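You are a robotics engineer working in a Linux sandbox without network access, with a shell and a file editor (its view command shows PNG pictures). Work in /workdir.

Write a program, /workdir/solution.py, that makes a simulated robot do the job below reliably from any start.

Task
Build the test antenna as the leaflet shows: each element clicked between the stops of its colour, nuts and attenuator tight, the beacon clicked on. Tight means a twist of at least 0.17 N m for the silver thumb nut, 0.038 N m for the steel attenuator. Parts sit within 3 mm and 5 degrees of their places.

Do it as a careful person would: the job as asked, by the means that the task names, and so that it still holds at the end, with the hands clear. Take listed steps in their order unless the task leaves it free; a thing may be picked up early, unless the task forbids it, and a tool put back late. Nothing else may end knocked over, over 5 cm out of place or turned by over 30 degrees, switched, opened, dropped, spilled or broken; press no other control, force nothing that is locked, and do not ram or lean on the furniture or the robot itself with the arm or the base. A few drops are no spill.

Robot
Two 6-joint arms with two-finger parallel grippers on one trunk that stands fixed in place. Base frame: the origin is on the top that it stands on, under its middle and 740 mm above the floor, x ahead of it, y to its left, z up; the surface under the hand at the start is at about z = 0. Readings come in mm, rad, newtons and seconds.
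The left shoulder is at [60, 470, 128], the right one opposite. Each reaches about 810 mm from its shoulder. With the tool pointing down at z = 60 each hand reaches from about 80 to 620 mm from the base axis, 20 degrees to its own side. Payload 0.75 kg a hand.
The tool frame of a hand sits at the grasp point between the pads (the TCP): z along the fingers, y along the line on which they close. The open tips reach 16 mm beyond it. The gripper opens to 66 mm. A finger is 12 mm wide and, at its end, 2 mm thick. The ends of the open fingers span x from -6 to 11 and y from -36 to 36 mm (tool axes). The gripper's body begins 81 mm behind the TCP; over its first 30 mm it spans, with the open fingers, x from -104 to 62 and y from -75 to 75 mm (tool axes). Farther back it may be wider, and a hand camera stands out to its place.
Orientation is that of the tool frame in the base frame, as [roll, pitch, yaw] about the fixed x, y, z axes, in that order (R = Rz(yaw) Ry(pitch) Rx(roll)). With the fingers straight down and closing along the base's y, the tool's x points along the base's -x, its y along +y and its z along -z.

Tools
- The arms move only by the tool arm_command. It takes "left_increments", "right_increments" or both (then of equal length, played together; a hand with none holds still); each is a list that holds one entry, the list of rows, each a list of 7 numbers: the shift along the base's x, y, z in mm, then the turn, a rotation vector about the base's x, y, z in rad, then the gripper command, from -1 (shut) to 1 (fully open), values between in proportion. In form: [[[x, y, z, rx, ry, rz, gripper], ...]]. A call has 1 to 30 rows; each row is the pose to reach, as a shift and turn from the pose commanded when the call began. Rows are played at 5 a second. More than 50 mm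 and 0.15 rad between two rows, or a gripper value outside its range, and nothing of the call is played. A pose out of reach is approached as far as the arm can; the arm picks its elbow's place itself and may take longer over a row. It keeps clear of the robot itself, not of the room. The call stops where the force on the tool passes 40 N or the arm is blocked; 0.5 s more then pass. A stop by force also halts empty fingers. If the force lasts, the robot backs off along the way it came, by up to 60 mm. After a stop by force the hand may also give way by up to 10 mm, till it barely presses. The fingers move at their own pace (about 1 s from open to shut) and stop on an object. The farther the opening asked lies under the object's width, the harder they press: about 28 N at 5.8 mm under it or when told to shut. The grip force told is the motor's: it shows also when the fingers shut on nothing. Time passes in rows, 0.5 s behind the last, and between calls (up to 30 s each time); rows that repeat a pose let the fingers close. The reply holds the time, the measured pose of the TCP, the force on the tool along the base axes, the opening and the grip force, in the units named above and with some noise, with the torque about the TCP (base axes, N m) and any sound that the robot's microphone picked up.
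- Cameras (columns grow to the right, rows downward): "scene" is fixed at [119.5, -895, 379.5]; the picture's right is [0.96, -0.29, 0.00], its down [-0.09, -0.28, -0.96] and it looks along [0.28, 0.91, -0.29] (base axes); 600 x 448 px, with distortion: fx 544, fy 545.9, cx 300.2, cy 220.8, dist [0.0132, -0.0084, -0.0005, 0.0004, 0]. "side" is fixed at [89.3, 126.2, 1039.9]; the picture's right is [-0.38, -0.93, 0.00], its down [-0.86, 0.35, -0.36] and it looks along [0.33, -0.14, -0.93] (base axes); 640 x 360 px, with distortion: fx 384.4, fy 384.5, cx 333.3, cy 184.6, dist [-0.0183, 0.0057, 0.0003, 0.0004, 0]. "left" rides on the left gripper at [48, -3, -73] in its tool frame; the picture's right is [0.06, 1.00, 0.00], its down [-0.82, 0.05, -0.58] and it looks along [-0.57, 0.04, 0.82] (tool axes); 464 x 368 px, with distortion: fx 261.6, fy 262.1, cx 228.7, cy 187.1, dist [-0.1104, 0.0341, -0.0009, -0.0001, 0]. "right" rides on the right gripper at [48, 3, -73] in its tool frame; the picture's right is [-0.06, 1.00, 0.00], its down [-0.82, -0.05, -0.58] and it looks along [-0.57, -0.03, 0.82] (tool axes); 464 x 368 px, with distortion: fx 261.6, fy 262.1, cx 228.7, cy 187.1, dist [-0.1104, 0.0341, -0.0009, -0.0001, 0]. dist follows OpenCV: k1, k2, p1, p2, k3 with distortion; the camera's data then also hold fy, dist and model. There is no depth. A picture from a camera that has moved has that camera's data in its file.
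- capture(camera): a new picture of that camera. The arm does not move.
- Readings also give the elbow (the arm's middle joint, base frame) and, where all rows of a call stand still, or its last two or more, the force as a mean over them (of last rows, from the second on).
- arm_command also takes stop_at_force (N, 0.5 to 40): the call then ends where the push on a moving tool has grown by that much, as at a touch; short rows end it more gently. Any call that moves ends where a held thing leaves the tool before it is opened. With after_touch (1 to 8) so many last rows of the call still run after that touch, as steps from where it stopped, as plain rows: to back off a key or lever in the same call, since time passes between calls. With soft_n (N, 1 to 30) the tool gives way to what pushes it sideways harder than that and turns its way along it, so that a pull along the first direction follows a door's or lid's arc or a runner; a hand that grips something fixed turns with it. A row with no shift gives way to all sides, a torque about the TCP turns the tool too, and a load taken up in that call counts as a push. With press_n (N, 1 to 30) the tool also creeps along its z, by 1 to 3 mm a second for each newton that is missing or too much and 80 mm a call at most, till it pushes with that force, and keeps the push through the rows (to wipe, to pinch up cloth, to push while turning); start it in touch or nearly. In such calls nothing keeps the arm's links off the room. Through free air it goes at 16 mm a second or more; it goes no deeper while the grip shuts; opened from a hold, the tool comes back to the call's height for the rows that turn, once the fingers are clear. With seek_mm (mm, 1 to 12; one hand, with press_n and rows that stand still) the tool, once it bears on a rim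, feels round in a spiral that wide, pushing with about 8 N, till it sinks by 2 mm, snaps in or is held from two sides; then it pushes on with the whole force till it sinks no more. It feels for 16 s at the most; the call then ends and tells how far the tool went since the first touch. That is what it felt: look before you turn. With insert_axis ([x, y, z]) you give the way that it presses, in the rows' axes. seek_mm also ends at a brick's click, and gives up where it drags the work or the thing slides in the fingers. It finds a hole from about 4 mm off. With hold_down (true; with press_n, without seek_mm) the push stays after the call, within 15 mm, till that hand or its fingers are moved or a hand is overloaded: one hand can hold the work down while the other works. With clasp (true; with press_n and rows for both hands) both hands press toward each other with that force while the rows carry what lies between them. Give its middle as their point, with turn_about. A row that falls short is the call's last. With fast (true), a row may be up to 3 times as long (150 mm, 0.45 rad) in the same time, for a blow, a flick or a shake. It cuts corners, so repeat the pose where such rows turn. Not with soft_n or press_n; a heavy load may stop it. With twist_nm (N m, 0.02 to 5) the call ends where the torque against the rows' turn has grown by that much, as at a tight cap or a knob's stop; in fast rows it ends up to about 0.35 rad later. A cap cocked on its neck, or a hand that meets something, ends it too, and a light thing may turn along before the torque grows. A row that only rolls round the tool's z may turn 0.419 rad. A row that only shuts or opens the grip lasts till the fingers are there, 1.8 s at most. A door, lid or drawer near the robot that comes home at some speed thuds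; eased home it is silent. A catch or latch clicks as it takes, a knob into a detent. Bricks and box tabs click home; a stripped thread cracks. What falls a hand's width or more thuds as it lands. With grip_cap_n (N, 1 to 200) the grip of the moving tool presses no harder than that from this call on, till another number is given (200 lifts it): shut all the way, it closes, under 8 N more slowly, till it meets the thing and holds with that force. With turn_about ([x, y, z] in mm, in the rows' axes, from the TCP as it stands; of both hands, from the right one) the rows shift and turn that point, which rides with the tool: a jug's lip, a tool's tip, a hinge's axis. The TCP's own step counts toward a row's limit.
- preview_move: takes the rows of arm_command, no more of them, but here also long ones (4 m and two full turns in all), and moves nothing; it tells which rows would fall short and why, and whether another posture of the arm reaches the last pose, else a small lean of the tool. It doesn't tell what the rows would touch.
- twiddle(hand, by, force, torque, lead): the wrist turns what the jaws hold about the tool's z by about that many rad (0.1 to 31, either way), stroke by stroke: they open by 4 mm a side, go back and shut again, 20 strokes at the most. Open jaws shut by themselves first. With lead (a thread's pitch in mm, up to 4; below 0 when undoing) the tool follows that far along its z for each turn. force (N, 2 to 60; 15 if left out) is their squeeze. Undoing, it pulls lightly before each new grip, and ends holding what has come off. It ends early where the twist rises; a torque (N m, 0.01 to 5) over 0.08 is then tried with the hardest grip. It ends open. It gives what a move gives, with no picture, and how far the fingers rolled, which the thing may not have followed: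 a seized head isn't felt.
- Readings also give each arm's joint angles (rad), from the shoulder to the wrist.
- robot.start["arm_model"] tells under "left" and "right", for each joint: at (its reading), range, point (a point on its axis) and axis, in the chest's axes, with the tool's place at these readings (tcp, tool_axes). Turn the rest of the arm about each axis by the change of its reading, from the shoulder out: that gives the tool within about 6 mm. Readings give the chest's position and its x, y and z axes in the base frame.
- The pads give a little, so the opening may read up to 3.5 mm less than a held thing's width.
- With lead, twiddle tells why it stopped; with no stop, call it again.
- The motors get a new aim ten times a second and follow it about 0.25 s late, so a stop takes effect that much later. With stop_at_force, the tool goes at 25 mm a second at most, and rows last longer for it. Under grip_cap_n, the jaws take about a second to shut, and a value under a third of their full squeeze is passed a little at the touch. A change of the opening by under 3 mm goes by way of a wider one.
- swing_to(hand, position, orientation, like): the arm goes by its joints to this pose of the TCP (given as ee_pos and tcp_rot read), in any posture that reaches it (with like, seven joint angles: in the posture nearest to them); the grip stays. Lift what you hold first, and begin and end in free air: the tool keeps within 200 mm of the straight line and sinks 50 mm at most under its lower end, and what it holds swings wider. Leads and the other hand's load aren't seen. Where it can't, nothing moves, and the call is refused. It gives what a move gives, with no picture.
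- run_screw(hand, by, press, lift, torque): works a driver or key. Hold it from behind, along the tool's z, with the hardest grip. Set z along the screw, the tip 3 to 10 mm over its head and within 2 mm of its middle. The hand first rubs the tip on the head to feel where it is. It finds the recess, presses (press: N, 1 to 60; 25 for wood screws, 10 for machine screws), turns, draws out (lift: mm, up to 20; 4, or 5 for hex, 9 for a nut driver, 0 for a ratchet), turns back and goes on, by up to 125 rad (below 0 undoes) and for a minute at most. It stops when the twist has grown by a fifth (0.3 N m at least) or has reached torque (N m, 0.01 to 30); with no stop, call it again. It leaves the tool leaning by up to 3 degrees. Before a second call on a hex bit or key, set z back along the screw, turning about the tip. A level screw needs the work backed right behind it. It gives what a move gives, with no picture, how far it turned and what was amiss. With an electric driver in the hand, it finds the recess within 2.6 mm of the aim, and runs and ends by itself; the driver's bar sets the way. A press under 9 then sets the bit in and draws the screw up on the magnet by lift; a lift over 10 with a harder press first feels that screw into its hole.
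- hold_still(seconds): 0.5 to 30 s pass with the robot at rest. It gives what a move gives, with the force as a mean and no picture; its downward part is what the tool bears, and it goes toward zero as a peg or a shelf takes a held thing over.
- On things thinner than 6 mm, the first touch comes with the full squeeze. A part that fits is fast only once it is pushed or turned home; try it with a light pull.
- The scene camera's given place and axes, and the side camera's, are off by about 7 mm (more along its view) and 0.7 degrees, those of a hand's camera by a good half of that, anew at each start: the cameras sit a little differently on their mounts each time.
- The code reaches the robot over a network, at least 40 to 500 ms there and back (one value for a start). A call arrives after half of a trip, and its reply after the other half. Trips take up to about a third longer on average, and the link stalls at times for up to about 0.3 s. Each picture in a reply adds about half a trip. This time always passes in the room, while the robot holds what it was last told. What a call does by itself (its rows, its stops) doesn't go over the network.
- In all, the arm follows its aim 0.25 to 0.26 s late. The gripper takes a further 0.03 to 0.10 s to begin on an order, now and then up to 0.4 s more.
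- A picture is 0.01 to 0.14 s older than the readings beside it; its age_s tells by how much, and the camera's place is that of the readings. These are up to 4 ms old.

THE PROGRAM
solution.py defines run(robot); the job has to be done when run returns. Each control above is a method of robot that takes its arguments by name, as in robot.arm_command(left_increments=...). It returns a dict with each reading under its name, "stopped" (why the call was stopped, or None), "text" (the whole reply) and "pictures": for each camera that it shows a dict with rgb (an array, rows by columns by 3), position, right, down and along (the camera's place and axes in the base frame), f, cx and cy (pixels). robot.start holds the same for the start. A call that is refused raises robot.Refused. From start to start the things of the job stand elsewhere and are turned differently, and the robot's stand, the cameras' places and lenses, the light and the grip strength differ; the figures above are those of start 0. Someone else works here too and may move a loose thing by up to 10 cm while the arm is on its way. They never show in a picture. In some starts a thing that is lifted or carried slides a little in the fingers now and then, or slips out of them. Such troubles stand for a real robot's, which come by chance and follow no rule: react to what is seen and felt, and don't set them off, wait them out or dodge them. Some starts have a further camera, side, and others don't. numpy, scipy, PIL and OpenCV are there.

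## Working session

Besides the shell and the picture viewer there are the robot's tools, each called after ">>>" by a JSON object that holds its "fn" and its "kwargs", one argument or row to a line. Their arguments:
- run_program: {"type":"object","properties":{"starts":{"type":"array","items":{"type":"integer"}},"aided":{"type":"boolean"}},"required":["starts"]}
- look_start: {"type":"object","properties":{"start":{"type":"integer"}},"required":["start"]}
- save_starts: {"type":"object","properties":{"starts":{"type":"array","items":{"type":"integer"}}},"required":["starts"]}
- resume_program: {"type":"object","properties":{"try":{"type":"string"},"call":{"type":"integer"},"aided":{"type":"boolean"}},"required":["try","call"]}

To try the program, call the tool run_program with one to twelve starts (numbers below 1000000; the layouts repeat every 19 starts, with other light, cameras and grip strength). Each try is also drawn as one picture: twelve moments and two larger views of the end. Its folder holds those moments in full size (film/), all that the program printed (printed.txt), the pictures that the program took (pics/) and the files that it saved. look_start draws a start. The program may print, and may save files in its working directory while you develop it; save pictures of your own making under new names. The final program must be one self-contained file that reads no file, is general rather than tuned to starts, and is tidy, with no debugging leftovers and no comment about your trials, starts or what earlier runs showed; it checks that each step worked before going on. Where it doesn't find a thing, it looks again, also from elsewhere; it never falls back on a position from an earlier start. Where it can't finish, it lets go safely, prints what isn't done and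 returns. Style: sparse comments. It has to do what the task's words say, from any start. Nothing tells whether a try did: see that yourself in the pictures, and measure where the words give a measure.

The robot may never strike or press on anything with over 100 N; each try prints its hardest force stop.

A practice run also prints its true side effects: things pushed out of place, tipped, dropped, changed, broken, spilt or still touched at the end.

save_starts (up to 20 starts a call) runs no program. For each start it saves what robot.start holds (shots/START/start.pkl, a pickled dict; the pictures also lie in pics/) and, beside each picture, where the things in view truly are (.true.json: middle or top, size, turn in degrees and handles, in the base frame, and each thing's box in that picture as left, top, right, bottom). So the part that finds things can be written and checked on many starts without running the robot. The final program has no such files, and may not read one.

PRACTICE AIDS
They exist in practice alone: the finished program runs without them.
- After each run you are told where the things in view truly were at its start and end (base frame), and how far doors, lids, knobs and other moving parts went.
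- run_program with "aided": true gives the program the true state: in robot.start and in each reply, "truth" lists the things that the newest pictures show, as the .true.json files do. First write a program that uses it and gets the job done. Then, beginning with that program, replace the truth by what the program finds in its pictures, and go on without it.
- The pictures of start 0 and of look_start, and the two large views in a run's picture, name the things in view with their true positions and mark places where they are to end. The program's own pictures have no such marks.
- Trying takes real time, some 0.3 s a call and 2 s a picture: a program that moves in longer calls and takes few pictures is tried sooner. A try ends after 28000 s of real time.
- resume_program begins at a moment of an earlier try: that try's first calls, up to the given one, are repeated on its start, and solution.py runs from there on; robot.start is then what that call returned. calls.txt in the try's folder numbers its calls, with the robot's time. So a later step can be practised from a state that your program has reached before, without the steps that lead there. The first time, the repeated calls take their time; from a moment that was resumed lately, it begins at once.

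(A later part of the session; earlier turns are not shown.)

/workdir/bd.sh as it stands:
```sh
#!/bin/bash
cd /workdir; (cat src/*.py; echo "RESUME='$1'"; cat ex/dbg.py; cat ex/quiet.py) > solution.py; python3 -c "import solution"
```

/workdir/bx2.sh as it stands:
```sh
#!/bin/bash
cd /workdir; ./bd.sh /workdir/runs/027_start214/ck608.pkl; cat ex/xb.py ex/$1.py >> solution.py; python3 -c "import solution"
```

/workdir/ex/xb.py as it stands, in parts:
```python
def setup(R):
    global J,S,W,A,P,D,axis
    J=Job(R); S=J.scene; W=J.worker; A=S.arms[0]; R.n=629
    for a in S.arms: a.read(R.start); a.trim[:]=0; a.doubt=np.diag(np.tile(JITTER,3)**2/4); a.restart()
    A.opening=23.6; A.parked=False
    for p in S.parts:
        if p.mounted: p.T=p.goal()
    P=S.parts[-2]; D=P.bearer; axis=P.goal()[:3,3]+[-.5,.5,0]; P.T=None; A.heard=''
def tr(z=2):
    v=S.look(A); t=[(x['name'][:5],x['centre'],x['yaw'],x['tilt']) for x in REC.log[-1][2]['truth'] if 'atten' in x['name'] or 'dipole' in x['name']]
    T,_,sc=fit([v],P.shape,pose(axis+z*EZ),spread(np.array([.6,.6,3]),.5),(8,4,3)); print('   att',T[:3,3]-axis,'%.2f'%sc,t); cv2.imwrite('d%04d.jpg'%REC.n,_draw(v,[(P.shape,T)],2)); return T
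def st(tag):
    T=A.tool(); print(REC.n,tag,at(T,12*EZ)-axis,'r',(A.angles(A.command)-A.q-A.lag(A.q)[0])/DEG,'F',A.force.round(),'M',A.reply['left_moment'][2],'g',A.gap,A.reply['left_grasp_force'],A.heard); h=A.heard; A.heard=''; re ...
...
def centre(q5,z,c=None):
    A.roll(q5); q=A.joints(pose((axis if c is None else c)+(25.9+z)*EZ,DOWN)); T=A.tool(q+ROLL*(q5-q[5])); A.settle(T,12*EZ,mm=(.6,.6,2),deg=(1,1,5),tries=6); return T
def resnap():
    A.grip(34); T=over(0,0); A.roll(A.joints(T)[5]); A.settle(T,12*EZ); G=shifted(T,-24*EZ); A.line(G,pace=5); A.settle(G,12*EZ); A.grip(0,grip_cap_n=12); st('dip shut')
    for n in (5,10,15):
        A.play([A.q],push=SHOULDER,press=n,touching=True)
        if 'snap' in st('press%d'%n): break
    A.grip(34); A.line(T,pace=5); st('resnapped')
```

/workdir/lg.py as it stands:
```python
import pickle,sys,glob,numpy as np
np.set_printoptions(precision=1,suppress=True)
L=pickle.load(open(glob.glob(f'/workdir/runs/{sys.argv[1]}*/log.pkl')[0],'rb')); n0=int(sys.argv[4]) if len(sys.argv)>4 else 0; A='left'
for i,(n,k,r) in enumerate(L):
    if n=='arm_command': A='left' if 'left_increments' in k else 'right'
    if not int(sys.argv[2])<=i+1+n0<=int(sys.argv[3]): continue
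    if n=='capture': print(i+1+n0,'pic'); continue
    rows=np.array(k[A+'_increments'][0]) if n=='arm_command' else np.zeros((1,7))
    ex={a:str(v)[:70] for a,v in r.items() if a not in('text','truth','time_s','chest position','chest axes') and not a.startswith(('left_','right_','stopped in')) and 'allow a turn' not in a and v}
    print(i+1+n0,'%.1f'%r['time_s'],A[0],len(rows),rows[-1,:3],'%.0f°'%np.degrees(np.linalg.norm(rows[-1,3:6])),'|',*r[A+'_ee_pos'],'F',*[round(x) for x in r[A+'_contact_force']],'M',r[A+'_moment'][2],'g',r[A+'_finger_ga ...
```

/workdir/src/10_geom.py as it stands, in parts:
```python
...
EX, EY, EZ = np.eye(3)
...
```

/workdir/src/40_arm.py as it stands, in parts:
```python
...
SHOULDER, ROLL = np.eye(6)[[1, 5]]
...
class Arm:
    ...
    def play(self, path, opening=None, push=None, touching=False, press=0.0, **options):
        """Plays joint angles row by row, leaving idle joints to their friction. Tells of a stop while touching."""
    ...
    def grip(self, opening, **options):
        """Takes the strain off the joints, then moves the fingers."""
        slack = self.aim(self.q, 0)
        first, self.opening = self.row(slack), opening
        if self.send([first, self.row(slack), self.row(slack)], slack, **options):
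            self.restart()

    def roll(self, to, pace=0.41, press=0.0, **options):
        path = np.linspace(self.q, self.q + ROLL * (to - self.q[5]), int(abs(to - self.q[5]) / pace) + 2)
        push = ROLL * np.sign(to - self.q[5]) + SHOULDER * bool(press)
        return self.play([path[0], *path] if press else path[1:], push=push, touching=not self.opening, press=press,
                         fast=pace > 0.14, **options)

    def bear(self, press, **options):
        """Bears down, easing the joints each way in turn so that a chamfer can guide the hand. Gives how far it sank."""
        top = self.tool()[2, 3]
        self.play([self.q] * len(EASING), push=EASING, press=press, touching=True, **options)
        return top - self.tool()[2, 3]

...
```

>>> {"fn": "resume_program", "kwargs": {
  "try": "027_start214",
  "call": 629,
  "aided": true
}}

```text
start 214: the program ran to its end; ended at 2106 s after 343 calls; force stops 0; side effects: none; picture: runs/037_start214/film.png
truly, at the start (base frame, mm): aluminium boom middle [273.0, -10.0, 24.0], turned -90.0 degrees; black post middle [626.0, 288.0, 23.0], turned -82.0 degrees; cream bush middle [472.0, 168.0, 14.0], turned -106.0 degrees; black post middle [466.0, -300.0, 31.0], turned 178.0 degrees; cream bush middle [150.0, -213.0, 6.0], turned 148.0 degrees; silver thumb nut middle [312.0, 144.0, 15.0], turned -1.0 degrees; silver thumb nut middle [305.0, -256.0, 15.0], turned 76.0 degrees; black reflector middle [177.0, -287.0, 16.0], turned -173.0 degrees; white dipole middle [499.0, 260.0, 20.0], turned -13.0 degrees; brown director middle [389.0, -351.0, 24.0], turned 36.0 degrees; red director middle [190.0, 338.0, 16.0], turned -171.0 degrees; orange director middle [496.0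, -124.0, 16.0], turned -168.0 degrees; yellow director middle [185.0, 208.0, 16.0], turned -39.0 degrees; green director middle [166.0, -154.0, 16.0], turned 165.0 degrees; blue director middle [240.0, 293.0, 24.0], turned -106.0 degrees; purple director middle [182.0, 126.0, 16.0], turned 167.0 degrees
truly, at the end (base frame, mm): aluminium boom middle [365.0, -9.0, 89.0], turned -90.0 degrees; black post middle [366.0, 166.0, 45.0], turned 8.0 degrees; cream bush middle [366.0, 166.0, 74.0], turned -169.0 degrees; black post middle [366.0, -185.0, 45.0], turned 55.0 degrees; cream bush middle [366.0, -186.0, 74.0], turned -138.0 degrees; silver thumb nut middle [365.0, 166.0, 102.0], turned 71.0 degrees; silver thumb nut middle [366.0, -186.0, 102.0], turned 180.0 degrees; black reflector middle [365.0, 129.0, 102.0], turned -91.0 degrees; white dipole middle [365.0, 93.0, 107.0], turned 89.0 degrees; brown director middle [365.0, 55.0, 102.0], turned 91.0 degrees; red director middle [365.0, 21.0, 102.0], turned 91.0 degrees; orange director middle [365.0, -13.0, 102.0], turned -89.0 degrees; yellow director middle [365.0, -47.0, 102.0], turned -90.0 degrees; green director middle [365.0, -81.0, 102.0], turned -90.0 degrees; blue director middle [365.0, -115.0, 102.0], turned 89.0 degrees; purple director middle [365.0, -149.0, 102.0], turned 88.0 degrees
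Trouble: an element came loose
Trouble: the white element is no longer where it was
Trouble: the white element is nowhere to be seen
Trouble: the white element is no longer where it was
Trouble: the white element is no longer where it was
Trouble: the white element is nowhere to be seen
Trouble: the white element is no longer where it was
Trouble: the white element is no longer where it was
Trouble: the white element is nowhere to be seen
The end ['white element', 'attenuator', 'beacon']
END real 1404 calls 972 t2106 cpu 666
```

```bash
cd /workdir; cat runs/037*/trace.txt | cut -c1-130 | head -120
```

```text
  634 sight 0.63 0.4,0.6,-0.1 r -0.1,0.1,-0.0
  638 centred -0.1,0.3,-0.9 F -4,5,-3 M0.00 q2.43 g 23.4 
  641 stroke 18.8 False 0.1,-0.1,0.6 F 2,-2,1 M0.02 q-2.79 g 13.9 
   att [ 0.9 -0.1  1.7] 0.81 [('white', [365.0, 93.0, 105.0], 90.0, 0)]
  651 centred -0.1,-0.1,1.2 F -4,6,-4 M-0.00 q2.43 g 23.8 
  654 stroke 13.6 False 0.3,-0.4,3.0 F -2,2,-0 M-0.03 q-2.79 g 13.4 
   att [ 0.9 -0.2  1.8] 0.81 [('white', [365.0, 93.0, 105.0], 90.0, 0)]
  665 centred -0.3,0.6,-0.4 F -0,1,-1 M-0.03 q2.43 g 23.4 
   HEARD 667 pop
  668 stroke 8.3 False 0.1,0.5,1.6 F -0,1,-1 M-0.02 q-2.79 g 13.3 pop
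Trouble: an element came loose
  672 sight 0.38 0.5,0.8,0.8 r 0.1,-0.5,-0.9
Trouble: the white element is no longer where it was
  677 in place 0.49 [366. 103.  87.] T1
  761 found white 0.00 [527. 153.  38.] T171
Trouble: the white element is nowhere to be seen
  766 in place 0.53 [366. 103.  84.] T1
  768 sight 0.32 -0.1,-0.4,0.2 r 0.3,0.4,-0.2
Trouble: the white element is no longer where it was
  773 in place 0.55 [366. 103.  85.] T1
  775 sight 0.34 -0.1,0.1,0.3 r 0.3,-0.2,-0.6
Trouble: the white element is no longer where it was
  780 in place 0.47 [365. 104.  85.] T2
  866 found white 0.00 [369.  26.  62.] T163
Trouble: the white element is nowhere to be seen
  871 in place 0.65 [365. 104.  84.] T2
  873 sight 0.32 0.2,-1.2,-0.1 r 0.2,-0.3,-0.5
Trouble: the white element is no longer where it was
  878 in place 0.53 [365. 103.  85.] T2
  880 sight 0.36 0.6,0.1,0.7 r 0.0,-0.1,-0.6
Trouble: the white element is no longer where it was
  885 in place 0.42 [365. 103.  83.] T0
  970 found white 0.00 [364. -94.  57.] T139
Trouble: the white element is nowhere to be seen
The end ['white element', 'attenuator', 'beacon']
END real 1404 calls 972 t2106 cpu 666
```

```bash
cd /workdir; cat src/30_view.py; python3 lg.py 037_start214 655 670 629 | cut -c1-150
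```

```text
# ---------------------------------------------------------------- pictures


def tones(rgb):
    """Log brightness and two log colour ratios."""
    L = np.log(rgb + np.float32(0.06))
    return np.stack([np.log(rgb.max(-1) + np.float32(0.06)), L[..., 0] - L[..., 1], L[..., 2] - L[..., 1]], -1)


def likeness(tone, material):
    lo, hi, a, b, along, across = np.moveaxis(PALETTE[material], -1, 0)
    size = np.hypot(a, b) + 1e-6
    da, db = tone[..., 1] - a, tone[..., 2] - b
    off = np.maximum(np.maximum(lo - tone[..., 0], tone[..., 0] - hi), 0) / 0.15
    d = off ** 2 + ((da * a + db * b) / size / along) ** 2 + ((db * a - da * b) / size / across) ** 2
    return 1 / (1 + (d / 3) ** 2)


def sample(image, uv):
    flat = np.clip(uv, -9, 9999).astype("f4").reshape(-1, 2)
    rows = np.pad(flat, ((0, 1024 - len(flat) % 1024), (0, 0))).reshape(-1, 1024, 2)
    out = cv2.remap(image, rows, None, cv2.INTER_LINEAR, borderMode=cv2.BORDER_REPLICATE)
    return out.reshape((-1,) + image.shape[2:])[:len(flat)].reshape(uv.shape[:-1] + image.shape[2:])


class View:
    """A picture, its camera's pose T, and what is known to stand in the way."""

    def __init__(self, picture, T, white):
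        self.raw, self.T = picture["rgb"], T
        self.focal = np.array([picture["f"], picture.get("fy", picture["f"])])
        self.middle = np.array([picture["cx"], picture["cy"]])
        self.dist = np.array(picture.get("dist", np.zeros(5)), float)
        self.free = np.zeros(self.raw.shape[:2], np.uint8)
        self.free[3:-3, 3:-3] = 1
        self.screens, self.traces = [], {}
        self.balance(white)

    def balance(self, white):
        rgb = self.raw.astype("f4")
        burnt = np.clip((rgb.min(-1, keepdims=True) - 215) / 35, 0, 1)
        rgb /= np.float32(white)
        self.rgb = rgb + burnt * (rgb.mean(-1, keepdims=True) - rgb)

    def project(self, X):
        z = np.maximum(X[..., 2], 1)
        x, y = np.clip(X[..., 0] / z, -2, 2), np.clip(X[..., 1] / z, -2, 2)
        k1, k2, p1, p2 = self.dist[:4]
        r = x * x + y * y
        k = 1 + r * (k1 + k2 * r) + 2 * (p1 * y + p2 * x)
        return np.stack([x * k + p2 * r, y * k + p1 * r], -1) * self.focal + self.middle

    def pixel(self, P):
        return self.project(at(inv(self.T), P))

    def rays(self, uv):
        xy = ((np.array(uv, float) - self.middle) / self.focal).reshape(-1, 1, 2)
        xy = cv2.undistortPoints(xy, np.eye(3), self.dist)[:, 0]
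        return unit(np.c_[xy, np.ones(len(xy))]) @ self.T[:3, :3].T

    def ground(self, uv, z):
        d = self.rays(uv)
        return self.T[:3, 3] + d * ((z - self.T[2, 3]) / np.minimum(d[:, 2], -0.01))[:, None]

    def sees(self, P):
        ok = sample(self.free, self.pixel(P)) > 0
        for shape, T in self.screens:
            Ti = inv(T)
            ok[ok] = ~shape.hides(at(Ti, self.T[:3, 3]), at(Ti, P[ok]))
        return ok

    def outline(self, shape, T):
        """The visible edge points: index, whether on a solid's outline, pixel, outward normal, length."""
        C = inv(self.T) @ T
        eye = inv(C)[:3, 3]
        i, rim = shape.facing(eye)
        ok = self.sees(at(T, shape.points[i]))
        ok[ok] = ~shape.hides(eye, shape.points[i[ok]])
        i, rim = i[ok], rim[ok]
        P = shape.points[i]
        uv, ahead, out = self.project(at(C, [P, P + 0.1 * shape.along[i], P + 0.1 * (shape.n1[i] + shape.n2[i])]))
        normal = unit(ahead - uv)[:, ::-1] * [1, -1]
        normal *= np.where(((out - uv) * normal).sum(1) < 0, -1, 1)[:, None]
        return i, rim, uv, normal, 10 * norm(ahead - uv, axis=1)

    def match(self, shape, T, reach):
        """For each edge point: the best edges nearby (offset, strength) and how it shifts with the pose."""
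        i, rim, uv, normal, length = self.outline(shape, T)
        stride = 0.5 if reach < 6 else 1.0
        pad, half = int(2 / stride), int(1 / stride)
        s = np.arange(-int(reach / stride) - pad, int(reach / stride) + pad + 1) * stride
        line = uv[:, None] + s[:, None] * normal[:, None]
        side = (normal[:, ::-1] * [1, -1] * np.clip(length / 3, 0.5, 2)[:, None])[:, None]
        rgb = sample(self.rgb, np.stack([line - side, line, line + side])).mean(0)
        like = likeness(tones(rgb), shape.material[shape.owner[i], None])
        slope = norm(np.roll(rgb, -half, 1) - np.roll(rgb, half, 1), axis=2)
        before, after = np.roll(slope, 1, 1), np.roll(slope, -1, 1)
        inner = np.maximum(np.roll(like, pad, 1), np.roll(like, half, 1))
        outer = np.roll(like, -pad, 1)
        contrast = slope / np.sqrt(rgb.mean(2) + 0.15)
        strength = contrast ** 2 / (contrast ** 2 + 0.07 ** 2) * (0.1 + 0.9 * inner)
        strength *= np.where(rim[:, None], 1 - 0.6 * outer, 0.1 + 0.6 * outer)
        strength *= (slope > before) & (slope >= after) & (abs(s) <= reach) & (sample(self.free, line) > 0)
        offset = s + 0.5 * stride * (after - before) / np.maximum(2 * slope - before - after, 1e-6)
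        best = np.argsort(-strength, 1)[:, :3]
        strength, offset = np.take_along_axis(strength, best, 1), np.take_along_axis(offset, best, 1)
        P = shape.points[i]
        moved = self.project(at(inv(self.T) @ T, P + 0.1 * np.eye(3)[:, None]))
        g = 10 * ((moved - uv) * normal).sum(2).T
        return dict(index=i, offset=np.where(strength > 0, offset, 99), strength=strength, rim=rim,
                    weight=np.minimum(length, 6) / 6, J=np.c_[g, np.cross(P, g)])


def assign(m, shift, sigma):
    r = m["offset"] - shift[:, None]
    w = m["strength"] * np.exp(-0.5 * (r / sigma) ** 2)
    total = w.sum(1)
    return (w * r).sum(1) / (total + 1e-9), m["weight"] * total / (total + 0.25)


def fit(views, shape, T0, cov, reaches=(8, 3), start=None):
    """Fits a shape's pose to the edges in the views; cov is that of T0, in its own axes.

    Gives the pose, the information gained, and the share of the outline that was found."""
    prior = np.linalg.inv(cov)
    T = T0 if start is None else start
    for reach in reaches:
        found = [v.match(shape, T, reach) for v in views]
        m = {key: np.concatenate([f[key] for f in found]) for key in found[0]}
        J, x, off = m["J"], np.zeros(6), unstep(inv(T0) @ T)
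        for sigma in np.geomspace(reach / 2, max(0.6, reach / 8), 6):
            r, w = assign(m, J @ x, sigma)
            w = w / (0.8 * sigma) ** 2
            gained = J.T * w @ J
            x += np.linalg.solve(gained + prior, J.T @ (w * r) - prior @ (off + x))
        T = T @ step(x)
    hit = (m["strength"] * np.exp(-0.5 * (m["offset"] - (J @ x)[:, None]) ** 2)).max(1, initial=0)
    w = m["weight"] * np.where(m["rim"], 1, 0.3)
    return T, gained, float(np.minimum(hit / 0.4, 1) @ w / (w.sum() + 1))


655 1195.3 l 3 [0.6 0.1 1.5] 1° | 363.7 88.1 150.4 F 2 -2 1 M -0.03 g 23.4 0.0 
656 pic
657 1199.1 l 12 [ 0.2 -0.2  0.2] 276° | 363.7 87.7 151.1 F -1 2 -3 M -0.02 g 23.4 0.1 
658 1200.1 l 1 [-0.   0.  -0.1] 23° | 363.6 87.9 151.2 F -1 2 -1 M 0.0 g 23.4 0.1 
659 1201.1 l 1 [-0.9  1.1 -5.3] 0° | 363.8 88.0 147.1 F 5 -7 3 M 0.01 g 23.4 0.0 
660 1202.2 l 1 [-0.8  1.  -0.1] 0° | 362.5 89.4 146.3 F 0 -1 -2 M -0.01 g 23.4 0.1 
661 1203.2 l 1 [ 1.3 -1.6  0.1] 1° | 362.6 89.9 146.4 F -4 3 -2 M 0.02 g 23.4 0.0 
662 1204.2 l 1 [ 0.7 -0.9  0.1] 0° | 364.8 87.4 146.8 F 4 -4 2 M 0.05 g 23.4 0.0 
663 1205.5 l 1 [-1.9  1.5 -0.1] 1° | 363.8 87.8 146.3 F 4 -4 0 M -0.01 g 23.4 0.0 
664 1206.4 l 1 [-0.5  0.6 -0. ] 0° | 362.1 89.3 146.2 F -1 2 -3 M 0.03 g 23.4 0.1 
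665 1207.4 l 1 [ 1.7 -0.8  0.1] 1° | 363.0 89.3 146.5 F 0 1 -1 M 0.03 g 23.4 0.0 
666 1210.1 l 3 [-0.2  0.2  1.4] 0° | 363.1 89.2 146.7 F 0 0 -1 M 0.0 g 13.1 3.9 
667 1215.3 l 22 [ 0.2 -0.3  0.6] 161° | 363.5 88.9 148.0 F 2 -2 0 M 0.04 g 13.3 3.1 ['heardpop']
668 1219.9 l 19 [-0.1  0.2 -0.4] 139° | 363.4 89.1 148.5 F 0 1 -1 M 0.02 g 13.3 3.3 
669 1221.5 l 3 [ 0.3 -0.1  1.8] 1° | 363.5 88.7 148.7 F 0 0 -1 M -0.03 g 23.4 0.0 
670 1223.5 l 6 [-0.7  0.9 42. ] 1° | 364.0 88.5 178.1 F 0 0 -6 M 0.01 g 23.4 0.2 
```

View /workdir/runs/037_start214/d0672_sight.jpg

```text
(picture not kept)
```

```bash
cd /workdir; cat > ex/x11.py <<'E'
def _run(R):
    global axis
    setup(R); A.grip(24); axis=axis+[.7,.3,-.9]
    def stroke(a,b,dy,cap,press,pace,**k):
        A.grip(19); centre(a,-9,axis+dy*EY); A.bear(3); st('down'); A.bear(4); st('down'); A.grip(0,grip_cap_n=cap); st('shut'); s=A.roll(b,pace,press,**k); st('turned %s %.2f'%(bool(s),A.q[5])); A.grip(19); A.play([A.q-SHOULDER/120],push=-SHOULDER,touching=True); st('up')
        if A.clicks<9: resnap(); A.clicks=9
    stroke(2.7,-2.7,0,3,5,.13); tr()
    stroke(-2.7,2.7,1,3,5,.13); tr()
    stroke(2.7,-2.7,-1,3,5,.13); tr()
    stroke(2.7,-2.7,1,3,5,.41); tr()
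    stroke(2.7,-2.7,1.5,6,5,.41); tr()
    stroke(2.7,-2.7,0,3,5,.13); tr()
    stroke(2.7,-2.7,0,3,5,.13); tr()
    stroke(2.7,-2.7,.7,3,5,.13); tr()
    stroke(1.3,.5,.7,200,7,.05,twist_nm=.12); tr()
    stroke(-.3,-1.1,0,200,7,.05,twist_nm=.12); tr()
E
./bx2.sh x11
```

```text
(no output)
```

>>> {"fn": "resume_program", "kwargs": {
  "try": "027_start214",
  "call": 629,
  "aided": true
}}

```text
start 214: the program ran to its end; ended at 1193 s after 27 calls; force stops 0; side effects: yg dipole is still touched; yg attenuator is still touched; picture: runs/038_start214/film.png
truly, at the start (base frame, mm): aluminium boom middle [273.0, -10.0, 24.0], turned -90.0 degrees; black post middle [626.0, 288.0, 23.0], turned -82.0 degrees; cream bush middle [472.0, 168.0, 14.0], turned -106.0 degrees; black post middle [466.0, -300.0, 31.0], turned 178.0 degrees; cream bush middle [150.0, -213.0, 6.0], turned 148.0 degrees; silver thumb nut middle [312.0, 144.0, 15.0], turned -1.0 degrees; silver thumb nut middle [305.0, -256.0, 15.0], turned 76.0 degrees; black reflector middle [177.0, -287.0, 16.0], turned -173.0 degrees; white dipole middle [499.0, 260.0, 20.0], turned -13.0 degrees; brown director middle [389.0, -351.0, 24.0], turned 36.0 degrees; red director middle [190.0, 338.0, 16.0], turned -171.0 degrees; orange director middle [496.0, -124.0, 16.0], turned -168.0 degrees; yellow director middle [185.0, 208.0, 16.0], turned -39.0 degrees; green director middle [166.0, -154.0, 16.0], turned 165.0 degrees; blue director middle [240.0, 293.0, 24.0], turned -106.0 degrees; purple director middle [182.0, 126.0, 16.0], turned 167.0 degrees
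truly, at the end (base frame, mm): aluminium boom middle [365.0, -10.0, 89.0], turned -90.0 degrees; black post middle [367.0, 166.0, 45.0], turned 8.0 degrees; cream bush middle [366.0, 165.0, 74.0], turned -169.0 degrees; black post middle [366.0, -186.0, 45.0], turned 55.0 degrees; cream bush middle [366.0, -187.0, 74.0], turned -138.0 degrees; silver thumb nut middle [366.0, 166.0, 102.0], turned 71.0 degrees; silver thumb nut middle [366.0, -186.0, 102.0], turned 180.0 degrees; black reflector middle [365.0, 128.0, 102.0], turned -91.0 degrees; white dipole middle [365.0, 92.0, 105.0], turned 90.0 degrees; brown director middle [365.0, 54.0, 102.0], turned 91.0 degrees; red director middle [365.0, 20.0, 102.0], turned 91.0 degrees; orange director middle [365.0, -14.0, 102.0], turned -89.0 degrees; yellow director middle [365.0, -48.0, 102.0], turned -90.0 degrees; green director middle [365.0, -82.0, 102.0], turned -90.0 degrees; blue director middle [365.0, -116.0, 102.0], turned 89.0 degrees; purple director middle [365.0, -150.0, 102.0], turned 88.0 degrees
                                                                                                                         ~~~~~~^^^^^^^^^^^^^^^^^^
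  File "solution.py", line 671, in roll
    return self.play([path[0], *path] if press else path[1:], push=push, touching=not self.opening, press=press,
           ~~~~~~~~~^^^^^^^^^^^^^^^^^^^^^^^^^^^^^^^^^^^^^^^^^^^^^^^^^^^^^^^^^^^^^^^^^^^^^^^^^^^^^^^^^^^^^^^^^^^^
                     fast=pace > 0.14, **options)
                     ^^^^^^^^^^^^^^^^^^^^^^^^^^^^
  File "solution.py", line 638, in play
    raise Trouble(stop)
<run_path>.Trouble: stopped in row 21 (left hand): the held thing left the tool; the commanded pose is now the measured one

END real 71 calls 656 t1193 cpu 1
```

```bash
cd /workdir; cat runs/038*/trace.txt | sed 's/ r \[[^]]*\]//' | cut -c1-130 | head -120
```

```text
635 down [ 0.5 -0.5  1.7] F [ 2. -1.  8.] M -0.01 g 19.2 0.1 
636 down [ 0.5 -0.5  1.5] F [ 1. -1. 14.] M 0.0 g 19.2 0.1 
637 shut [ 0.3 -1.2  2.1] F [ 3. -4.  4.] M 0.0 g 12.7 4.1 
639 turned False -2.69 [-1.3 -0.2  1.7] F [-3.  4. 10.] M 0.06 g 13.2 4.2 
641 up [-1.7 -3.   5.5] F [  8. -10.   1.] M 0.0 g 19.7 0.5 
   att [ 0.1 -0.9  2.8] 0.84 [('white', [365.0, 92.0, 105.0], 90.0, 0)]
651 down [-2.2  0.3  1.8] F [ 1. -2. 12.] M 0.0 g 19.2 0.2 
652 down [-2.2  0.3  1.8] F [-0. -0. 10.] M 0.01 g 19.2 0.0 
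653 shut [-1.8  0.4  2. ] F [ 1. -2.  2.] M 0.01 g 13.3 2.2 
   STOP 655 stopped in row 21 (left hand): the held thing left the tool; the commanded pose is now the measured one
Traceback (most recent call last):
  File "solution.py", line 1924, in run
    try: _run(REC)
         ~~~~^^^^^
  File "solution.py", line 1962, in _run
    stroke(-2.7,2.7,1,3,5,.13); tr()
    ~~~~~~^^^^^^^^^^^^^^^^^^^^
  File "solution.py", line 1959, in stroke
    A.grip(19); centre(a,-9,axis+dy*EY); A.bear(3); st('down'); A.bear(4); st('down'); A.grip(0,grip_cap_n=cap); st('shut'); s=A.r
                                                                                                                               ~~~
  File "solution.py", line 671, in roll
    return self.play([path[0], *path] if press else path[1:], push=push, touching=not self.opening, press=press,
           ~~~~~~~~~^^^^^^^^^^^^^^^^^^^^^^^^^^^^^^^^^^^^^^^^^^^^^^^^^^^^^^^^^^^^^^^^^^^^^^^^^^^^^^^^^^^^^^^^^^^^
  File "solution.py", line 638, in play
    raise Trouble(stop)
<run_path>.Trouble: stopped in row 21 (left hand): the held thing left the tool; the commanded pose is now the measured one

END real 71 calls 656 t1193 cpu 1
```

```bash
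cd /workdir; cat > ex/x11.py <<'E'
def _run(R):
    global axis
    setup(R); A.grip(24); axis=axis+[.7,.3,-.9]
    def stroke(a,b,dy,cap,push,pace,**k):
        A.grip(19); centre(a,-9,axis+dy*EY); A.bear(1.5); st('down'); A.grip(0,grip_cap_n=cap); st('shut')
        try:
            for c in (a+(b-a)/3,a+(b-a)*2/3,b):
                path=np.linspace(A.q,A.q+ROLL*(c-A.q[5]),int(abs(c-A.q[5])/pace)+2)
                A.play(list(path[1:]),push=ROLL*np.sign(b-a)+push*SHOULDER,touching=True,fast=pace>.14); st('  turned %.1f %.1f'%(push,A.q[5]))
        except Trouble as t: st('left')
        A.grip(19); A.play([A.q-SHOULDER/120],push=-SHOULDER,touching=True)
        if A.clicks<9: resnap(); A.clicks=9
    for dy,push in ((0,0),(0,.3),(0,.6),(1,.3),(-1,.3)):
        stroke(2.7,-2.7,dy,3,push,.13)
        stroke(-2.7,2.7,dy,3,push,.41)
    for k in range(7): stroke(2.7,-2.7,0,3,.3,.13); A.roll(2.5); tr()
E
./bx2.sh x11
```

```text
(no output)
```

>>> {"fn": "resume_program", "kwargs": {
  "try": "027_start214",
  "call": 629,
  "aided": true
}}

```text
start 214: the program ran to its end; ended at 1604 s after 261 calls; force stops 0; side effects: none; picture: runs/039_start214/film.png
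truly, at the start (base frame, mm): aluminium boom middle [273.0, -10.0, 24.0], turned -90.0 degrees; black post middle [626.0, 288.0, 23.0], turned -82.0 degrees; cream bush middle [472.0, 168.0, 14.0], turned -106.0 degrees; black post middle [466.0, -300.0, 31.0], turned 178.0 degrees; cream bush middle [150.0, -213.0, 6.0], turned 148.0 degrees; silver thumb nut middle [312.0, 144.0, 15.0], turned -1.0 degrees; silver thumb nut middle [305.0, -256.0, 15.0], turned 76.0 degrees; black reflector middle [177.0, -287.0, 16.0], turned -173.0 degrees; white dipole middle [499.0, 260.0, 20.0], turned -13.0 degrees; brown director middle [389.0, -351.0, 24.0], turned 36.0 degrees; red director middle [190.0, 338.0, 16.0], turned -171.0 degrees; orange director middle [496.0, -124.0, 16.0], turned -168.0 degrees; yellow director middle [185.0, 208.0, 16.0], turned -39.0 degrees; green director middle [166.0, -154.0, 16.0], turned 165.0 degrees; blue director middle [240.0, 293.0, 24.0], turned -106.0 degrees; purple director middle [182.0, 126.0, 16.0], turned 167.0 degrees
truly, at the end (base frame, mm): aluminium boom middle [365.0, -10.0, 89.0], turned -90.0 degrees; black post middle [366.0, 166.0, 45.0], turned 8.0 degrees; cream bush middle [366.0, 166.0, 74.0], turned -169.0 degrees; black post middle [366.0, -186.0, 45.0], turned 55.0 degrees; cream bush middle [366.0, -186.0, 74.0], turned -138.0 degrees; silver thumb nut middle [366.0, 166.0, 102.0], turned 71.0 degrees; silver thumb nut middle [366.0, -186.0, 102.0], turned -180.0 degrees; black reflector middle [365.0, 128.0, 102.0], turned -91.0 degrees; white dipole middle [365.0, 92.0, 105.0], turned 90.0 degrees; brown director middle [365.0, 54.0, 102.0], turned 91.0 degrees; red director middle [365.0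, 20.0, 102.0], turned 91.0 degrees; orange director middle [365.0, -14.0, 102.0], turned -89.0 degrees; yellow director middle [365.0, -48.0, 102.0], turned -90.0 degrees; green director middle [365.0, -82.0, 102.0], turned -90.0 degrees; blue director middle [365.0, -116.0, 102.0], turned 89.0 degrees; purple director middle [365.0, -150.0, 102.0], turned 88.0 degrees
END real 843 calls 890 t1603 cpu 4
```

```bash
cd /workdir; cat runs/039*/trace.txt | sed 's/ r \[[^]]*\]//; s/ \[(.white.*//' | cut -c1-110 | head -120
```

```text
634 down [-0.6 -0.9  2.8] F [0. 1. 3.] M 0.02 g 19.2 0.0 
635 shut [-0.4 -0.6  2.9] F [-2.  4.  1.] M 0.0 g 12.7 3.3 
636   turned 0.0 0.9 [-0.7 -0.3  3.3] F [ 1. -1.  2.] M 0.03 g 12.7 3.1 
637   turned 0.0 -0.9 [-0.5 -0.6  2.7] F [ 4. -4.  2.] M 0.01 g 12.7 3.2 
638   turned 0.0 -2.7 [-0.6  0.2  2.1] F [ 3. -2.  2.] M 0.01 g 12.7 3.9 
647 down [ 0.3 -0.3  3.6] F [ 2. -3.  3.] M 0.03 g 18.8 0.1 
648 shut [ 0.2 -0.3  3.5] F [ 2. -3. -1.] M -0.02 g 12.6 5.0 
649   turned 0.0 -0.9 [ 0.2 -0.2  3.5] F [ 0. -1.  1.] M 0.0 g 12.6 4.8 
650   turned 0.0 0.9 [-0.1 -0.2  3.6] F [ 3. -4.  2.] M 0.02 g 12.6 5.3 
651   turned 0.0 2.7 [ 0.1 -0.4  3.8] F [-1.  0. -0.] M -0.04 g 12.6 5.3 
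658 down [-0.8  0.2  2.8] F [-0. -1.  4.] M 0.06 g 18.5 0.1 
659 shut [-0.3  0.3  2.6] F [ 5. -6.  2.] M -0.03 g 12.8 3.2 
660   turned 0.3 0.9 [0.3 0.1 2.7] F [ 1. -1. -0.] M 0.02 g 12.8 4.0 
661   turned 0.3 -0.9 [-0.1 -0.3  2.7] F [ 0. -2.  1.] M 0.04 g 12.8 2.9 
662   turned 0.3 -2.7 [-0.5  0.1  2.3] F [-1.  2.  1.] M 0.05 g 12.8 3.9 
669 down [-0.6  0.1  2. ] F [-6.  8. -0.] M 0.03 g 18.8 0.4 
670 shut [-0.5 -0.   2.4] F [-3.  4.  1.] M 0.01 g 12.8 3.9 
   HEARD 671 pop
671   turned 0.3 -0.9 [-0.8 -0.6  2.8] F [-2.  2.  1.] M 0.0 g 12.8 3.2 pop
672   turned 0.3 0.9 [-0.4 -0.4  3.2] F [-2.  4.  0.] M 0.0 g 12.8 3.3 
673   turned 0.3 2.7 [-0.2 -0.4  3.5] F [-0.  1. -1.] M 0.02 g 12.8 3.6 
687 dip shut [  0.9   0.1 -10.2] F [ 2. -2.  0.] M 0.02 g 21.1 9.4 
688 press5 [  0.8   0.  -10.4] F [-3.  4.  7.] M 0.0 g 21.1 9.3 snap
690 resnapped [-0.2 -0.6 12.7] F [-0. -0. -5.] M 0.01 g 34.3 0.1 
694 down [-0.3  0.1  2. ] F [-4.  4.  0.] M -0.02 g 19.3 0.1 
695 shut [-0.2 -0.8  2.1] F [ 2. -1.  0.] M -0.04 g 12.7 2.1 
696   turned 0.6 0.9 [-0.8 -0.5  2.2] F [-2.  3.  4.] M 0.02 g 12.8 2.5 
697   turned 0.6 -0.9 [0.4 0.4 2.1] F [0. 0. 5.] M 0.02 g 13.2 2.1 
698   turned 0.6 -2.7 [ 0.1 -0.2  2.1] F [-1.  0.  2.] M 0.04 g 12.6 2.3 
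705 down [ 0.8 -0.2  2.1] F [-4.  5.  0.] M -0.03 g 18.7 0.1 
706 shut [ 0.7 -0.3  2.4] F [-4.  5. -1.] M 0.01 g 12.8 3.5 
707   turned 0.6 -0.9 [-0.   0.4  2.5] F [-4.  4. -0.] M -0.04 g 12.8 3.9 
708   turned 0.6 0.9 [-0.8  0.   2.8] F [-4.  4. -1.] M -0.01 g 12.7 3.3 
709   turned 0.6 2.7 [-0.2 -0.6  2.8] F [ 3. -4.  6.] M -0.05 g 12.9 3.5 
716 down [-0.9  2.1  2.1] F [-4.  6. -1.] M 0.0 g 18.9 0.1 
717 shut [-0.8  2.6  2.4] F [-4.  5. -1.] M 0.03 g 12.6 3.5 
718   turned 0.3 0.9 [0.1 1.  2.7] F [-0. -1. -0.] M 0.03 g 12.7 3.8 
719   turned 0.3 -0.9 [-0.3  0.1  2.7] F [ 4. -5.  3.] M 0.01 g 12.6 3.3 
720   turned 0.3 -2.7 [-0.2 -0.   2.5] F [ 2. -3.  2.] M 0.03 g 12.6 3.1 
725 down [0.5 1.8 2.4] F [-0.  0.  1.] M 0.0 g 18.7 0.1 
726 shut [-1.   0.3  2.3] F [-3.  0.  0.] M 0.05 g 12.6 2.8 
   HEARD 727 pop
727   turned 0.3 -0.9 [-1.3  0.2  2.7] F [-3.  3.  0.] M -0.01 g 12.7 2.7 pop
728   turned 0.3 0.9 [-1.5  0.2  2.8] F [-4.  3. -0.] M 0.03 g 12.7 3.0 
729   turned 0.3 2.7 [-1.3  0.5  3. ] F [-1.  3.  0.] M -0.05 g 13.0 3.1 
740 dip shut [  0.2  -0.3 -11.4] F [ 2. -2. -0.] M 0.02 g 21.8 10.0 
741 press5 [  0.2  -0.2 -11.6] F [-4.  8.  3.] M -0.02 g 21.8 9.7 snap
743 resnapped [ 0.1  0.5 13.5] F [ 1. -1. -4.] M 0.01 g 33.8 0.0 
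752 down [-1.  -0.1  2.1] F [-0. -2. 10.] M -0.03 g 18.9 0.5 
753 shut [-0.3  0.2  2.4] F [ 3. -2.  1.] M -0.01 g 12.8 3.5 
754   turned 0.3 0.9 [ 0.2 -0.1  2.2] F [ 6. -9.  7.] M 0.04 g 12.8 3.9 
755   turned 0.3 -0.9 [-0.1 -0.5  2.2] F [-1. -0.  1.] M 0.03 g 12.8 3.7 
756   turned 0.3 -2.7 [-0.2  0.   2.5] F [-3.  2.  1.] M 0.04 g 12.8 3.5 
765 down [-0.9 -0.7  3.4] F [0. 1. 2.] M -0.01 g 18.7 0.0 
766 shut [-0.4 -0.2  3.4] F [ 2. -2.  1.] M 0.0 g 12.7 3.7 
767   turned 0.3 -0.9 [-0.4 -0.2  3.6] F [-1.  3.  0.] M 0.02 g 12.7 3.8 
768   turned 0.3 0.9 [-0.5 -0.   4.3] F [-2.  4. -1.] M -0.02 g 12.7 3.6 
769   turned 0.3 2.7 [-0.3 -0.2  4.6] F [ 2. -2.  0.] M -0.02 g 12.7 3.3 
776 down [-0.7 -1.8  3.7] F [ 1. -2.  3.] M -0.02 g 18.8 0.1 
777 shut [ 0.2 -1.7  3.8] F [ 6. -6.  3.] M -0.03 g 13.2 3.4 
778   turned 0.3 0.9 [-2.2 -0.3  3. ] F [-5.  8.  0.] M 0.1 g 13.3 3.1 
779   turned 0.3 -0.9 [-0.   1.5  2.7] F [ 2. -1.  1.] M -0.01 g 13.2 3.6 
780   turned 0.3 -2.7 [-0.2  0.   2.7] F [ 1. -1.  0.] M 0.02 g 13.3 3.4 
   att [-0.3 -0.4  3.2] 0.76
790 down [-0.8  0.3  2.1] F [-3.  4.  5.] M -0.03 g 18.9 0.0 
791 shut [-0.4  0.3  2.4] F [-3.  4.  0.] M -0.02 g 12.8 4.1 
792   turned 0.3 0.9 [ 0.3 -0.1  2.3] F [ 1. -2.  2.] M 0.04 g 12.8 3.6 
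793   turned 0.3 -0.9 [-0.2 -0.6  2.2] F [-1. -1.  2.] M -0.01 g 12.8 3.6 
794   turned 0.3 -2.7 [-0.6  0.1  2.2] F [-0. -0.  2.] M 0.04 g 12.8 4.3 
   att [-0.3 -0.5  2.6] 0.75
802 down [-0.1 -1.2  1.9] F [ 1. -2.  5.] M 0.02 g 19.1 0.0 
803 shut [ 0.  -0.5  2.4] F [ 0.  0. -0.] M 0.01 g 13.3 3.8 
804   turned 0.3 0.9 [0.1 0.  2.3] F [ 1. -0. -0.] M 0.01 g 12.9 3.3 
805   turned 0.3 -0.9 [-0.1 -0.1  2.3] F [ 1. -1.  1.] M 0.03 g 12.9 3.1 
806   turned 0.3 -2.7 [-0.1  0.   2.4] F [ 1. -1.  1.] M 0.04 g 12.9 2.4 
   att [-0.2 -0.9  2.7] 0.77
814 down [-0.7  0.   1.9] F [ 0. -0.  7.] M 0.02 g 18.8 0.1 
815 shut [-0.3  0.   2.1] F [0. 1. 0.] M 0.01 g 13.4 3.4 
816   turned 0.3 0.9 [-0.  -0.2  2.6] F [ 0. -0.  1.] M 0.04 g 13.2 1.8 
817   turned 0.3 -0.9 [-0.  -0.3  2.7] F [-2.  4.  1.] M 0.04 g 13.7 3.4 
818   turned 0.3 -2.7 [-0.  -0.2  2.6] F [ 1. -1.  1.] M 0.02 g 13.7 3.3 
   att [-0.1 -0.5  2. ] 0.78
826 down [-0.5  0.4  2.1] F [-2.  3.  2.] M -0.01 g 18.6 0.1 
827 shut [-0.4  0.9  2.3] F [ 2. -2.  0.] M 0.01 g 13.4 2.6 
828   turned 0.3 0.9 [ 0.1 -0.2  2.4] F [-0.  1.  1.] M 0.01 g 12.9 2.7 
   STOP 829 stopped in row 9 (left hand): the held thing left the tool; the commanded pose is now the measured
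830 left [-0.4  0.1  2.5] F [-4.  4.  0.] M -0.05 g 12.8 2.3 
   att [-0.4 -0.4  1.5] 0.79
841 down [0.1 0.2 2.1] F [ 2. -4.  8.] M -0.02 g 19.5 0.1 
842 shut [0.4 0.1 2.1] F [ 4. -5.  3.] M -0.02 g 14.8 2.9 
843   turned 0.3 0.9 [-4.4 -0.5  2.1] F [-8.  6. -0.] M 0.07 g 12.5 2.2 
   HEARD 844 pop
844   turned 0.3 -0.9 [0.4 5.5 4.1] F [-2.  7. -0.] M 0.06 g 9.8 3.1 pop
   STOP 845 stopped in row 11 (left hand): the held thing left the tool; the commanded pose is now the measure
846 left [4.3 8.3 5.3] F [ 1. -0.  0.] M -0.03 g 0.0 25.9 
860 dip shut [ 0.5  0.1 -9.3] F [-2.  2.  1.] M 0.01 g 21.6 9.5 
861 press5 [  0.2  -0.2 -10.5] F [-2.  1.  6.] M 0.03 g 21.6 9.9 snap
863 resnapped [ 0.2  1.1 12.2] F [ 0.  0. -5.] M -0.01 g 34.3 0.0 
   att [-0.  -0.7  1.9] 0.83
870 down [-0.7 -0.7  3.1] F [-3.  5. -1.] M 0.03 g 18.6 0.0 
871 shut [-0.3  0.1  3. ] F [ 1. -0.  0.] M 0.01 g 13.6 2.7 
   HEARD 872 pop
872   turned 0.3 0.9 [ 0.3 -0.   3.1] F [ 1. -1. -0.] M 0.01 g 13.6 2.8 pop
873   turned 0.3 -0.9 [ 0.4 -0.3  4.1] F [ 2. -2.  2.] M 0.08 g 12.9 3.1 
874   turned 0.3 -2.7 [ 2.3 -0.2  6.2] F [0. 1. 2.] M 0.06 g 8.5 10.3 
885 dip shut [ -0.6   0.4 -11.5] F [-0. -0.  1.] M 0.01 g 22.0 9.7 
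886 press5 [ -0.3  -0.1 -12.6] F [-0.  1.  4.] M -0.01 g 22.0 10.3 snap
888 resnapped [ 0.3 -0.8 13.2] F [ 0.  1. -4.] M 0.01 g 33.6 0.0 
   att [-0.3 -0.8  1.6] 0.83
END real 843 calls 890 t1603 cpu 4
```

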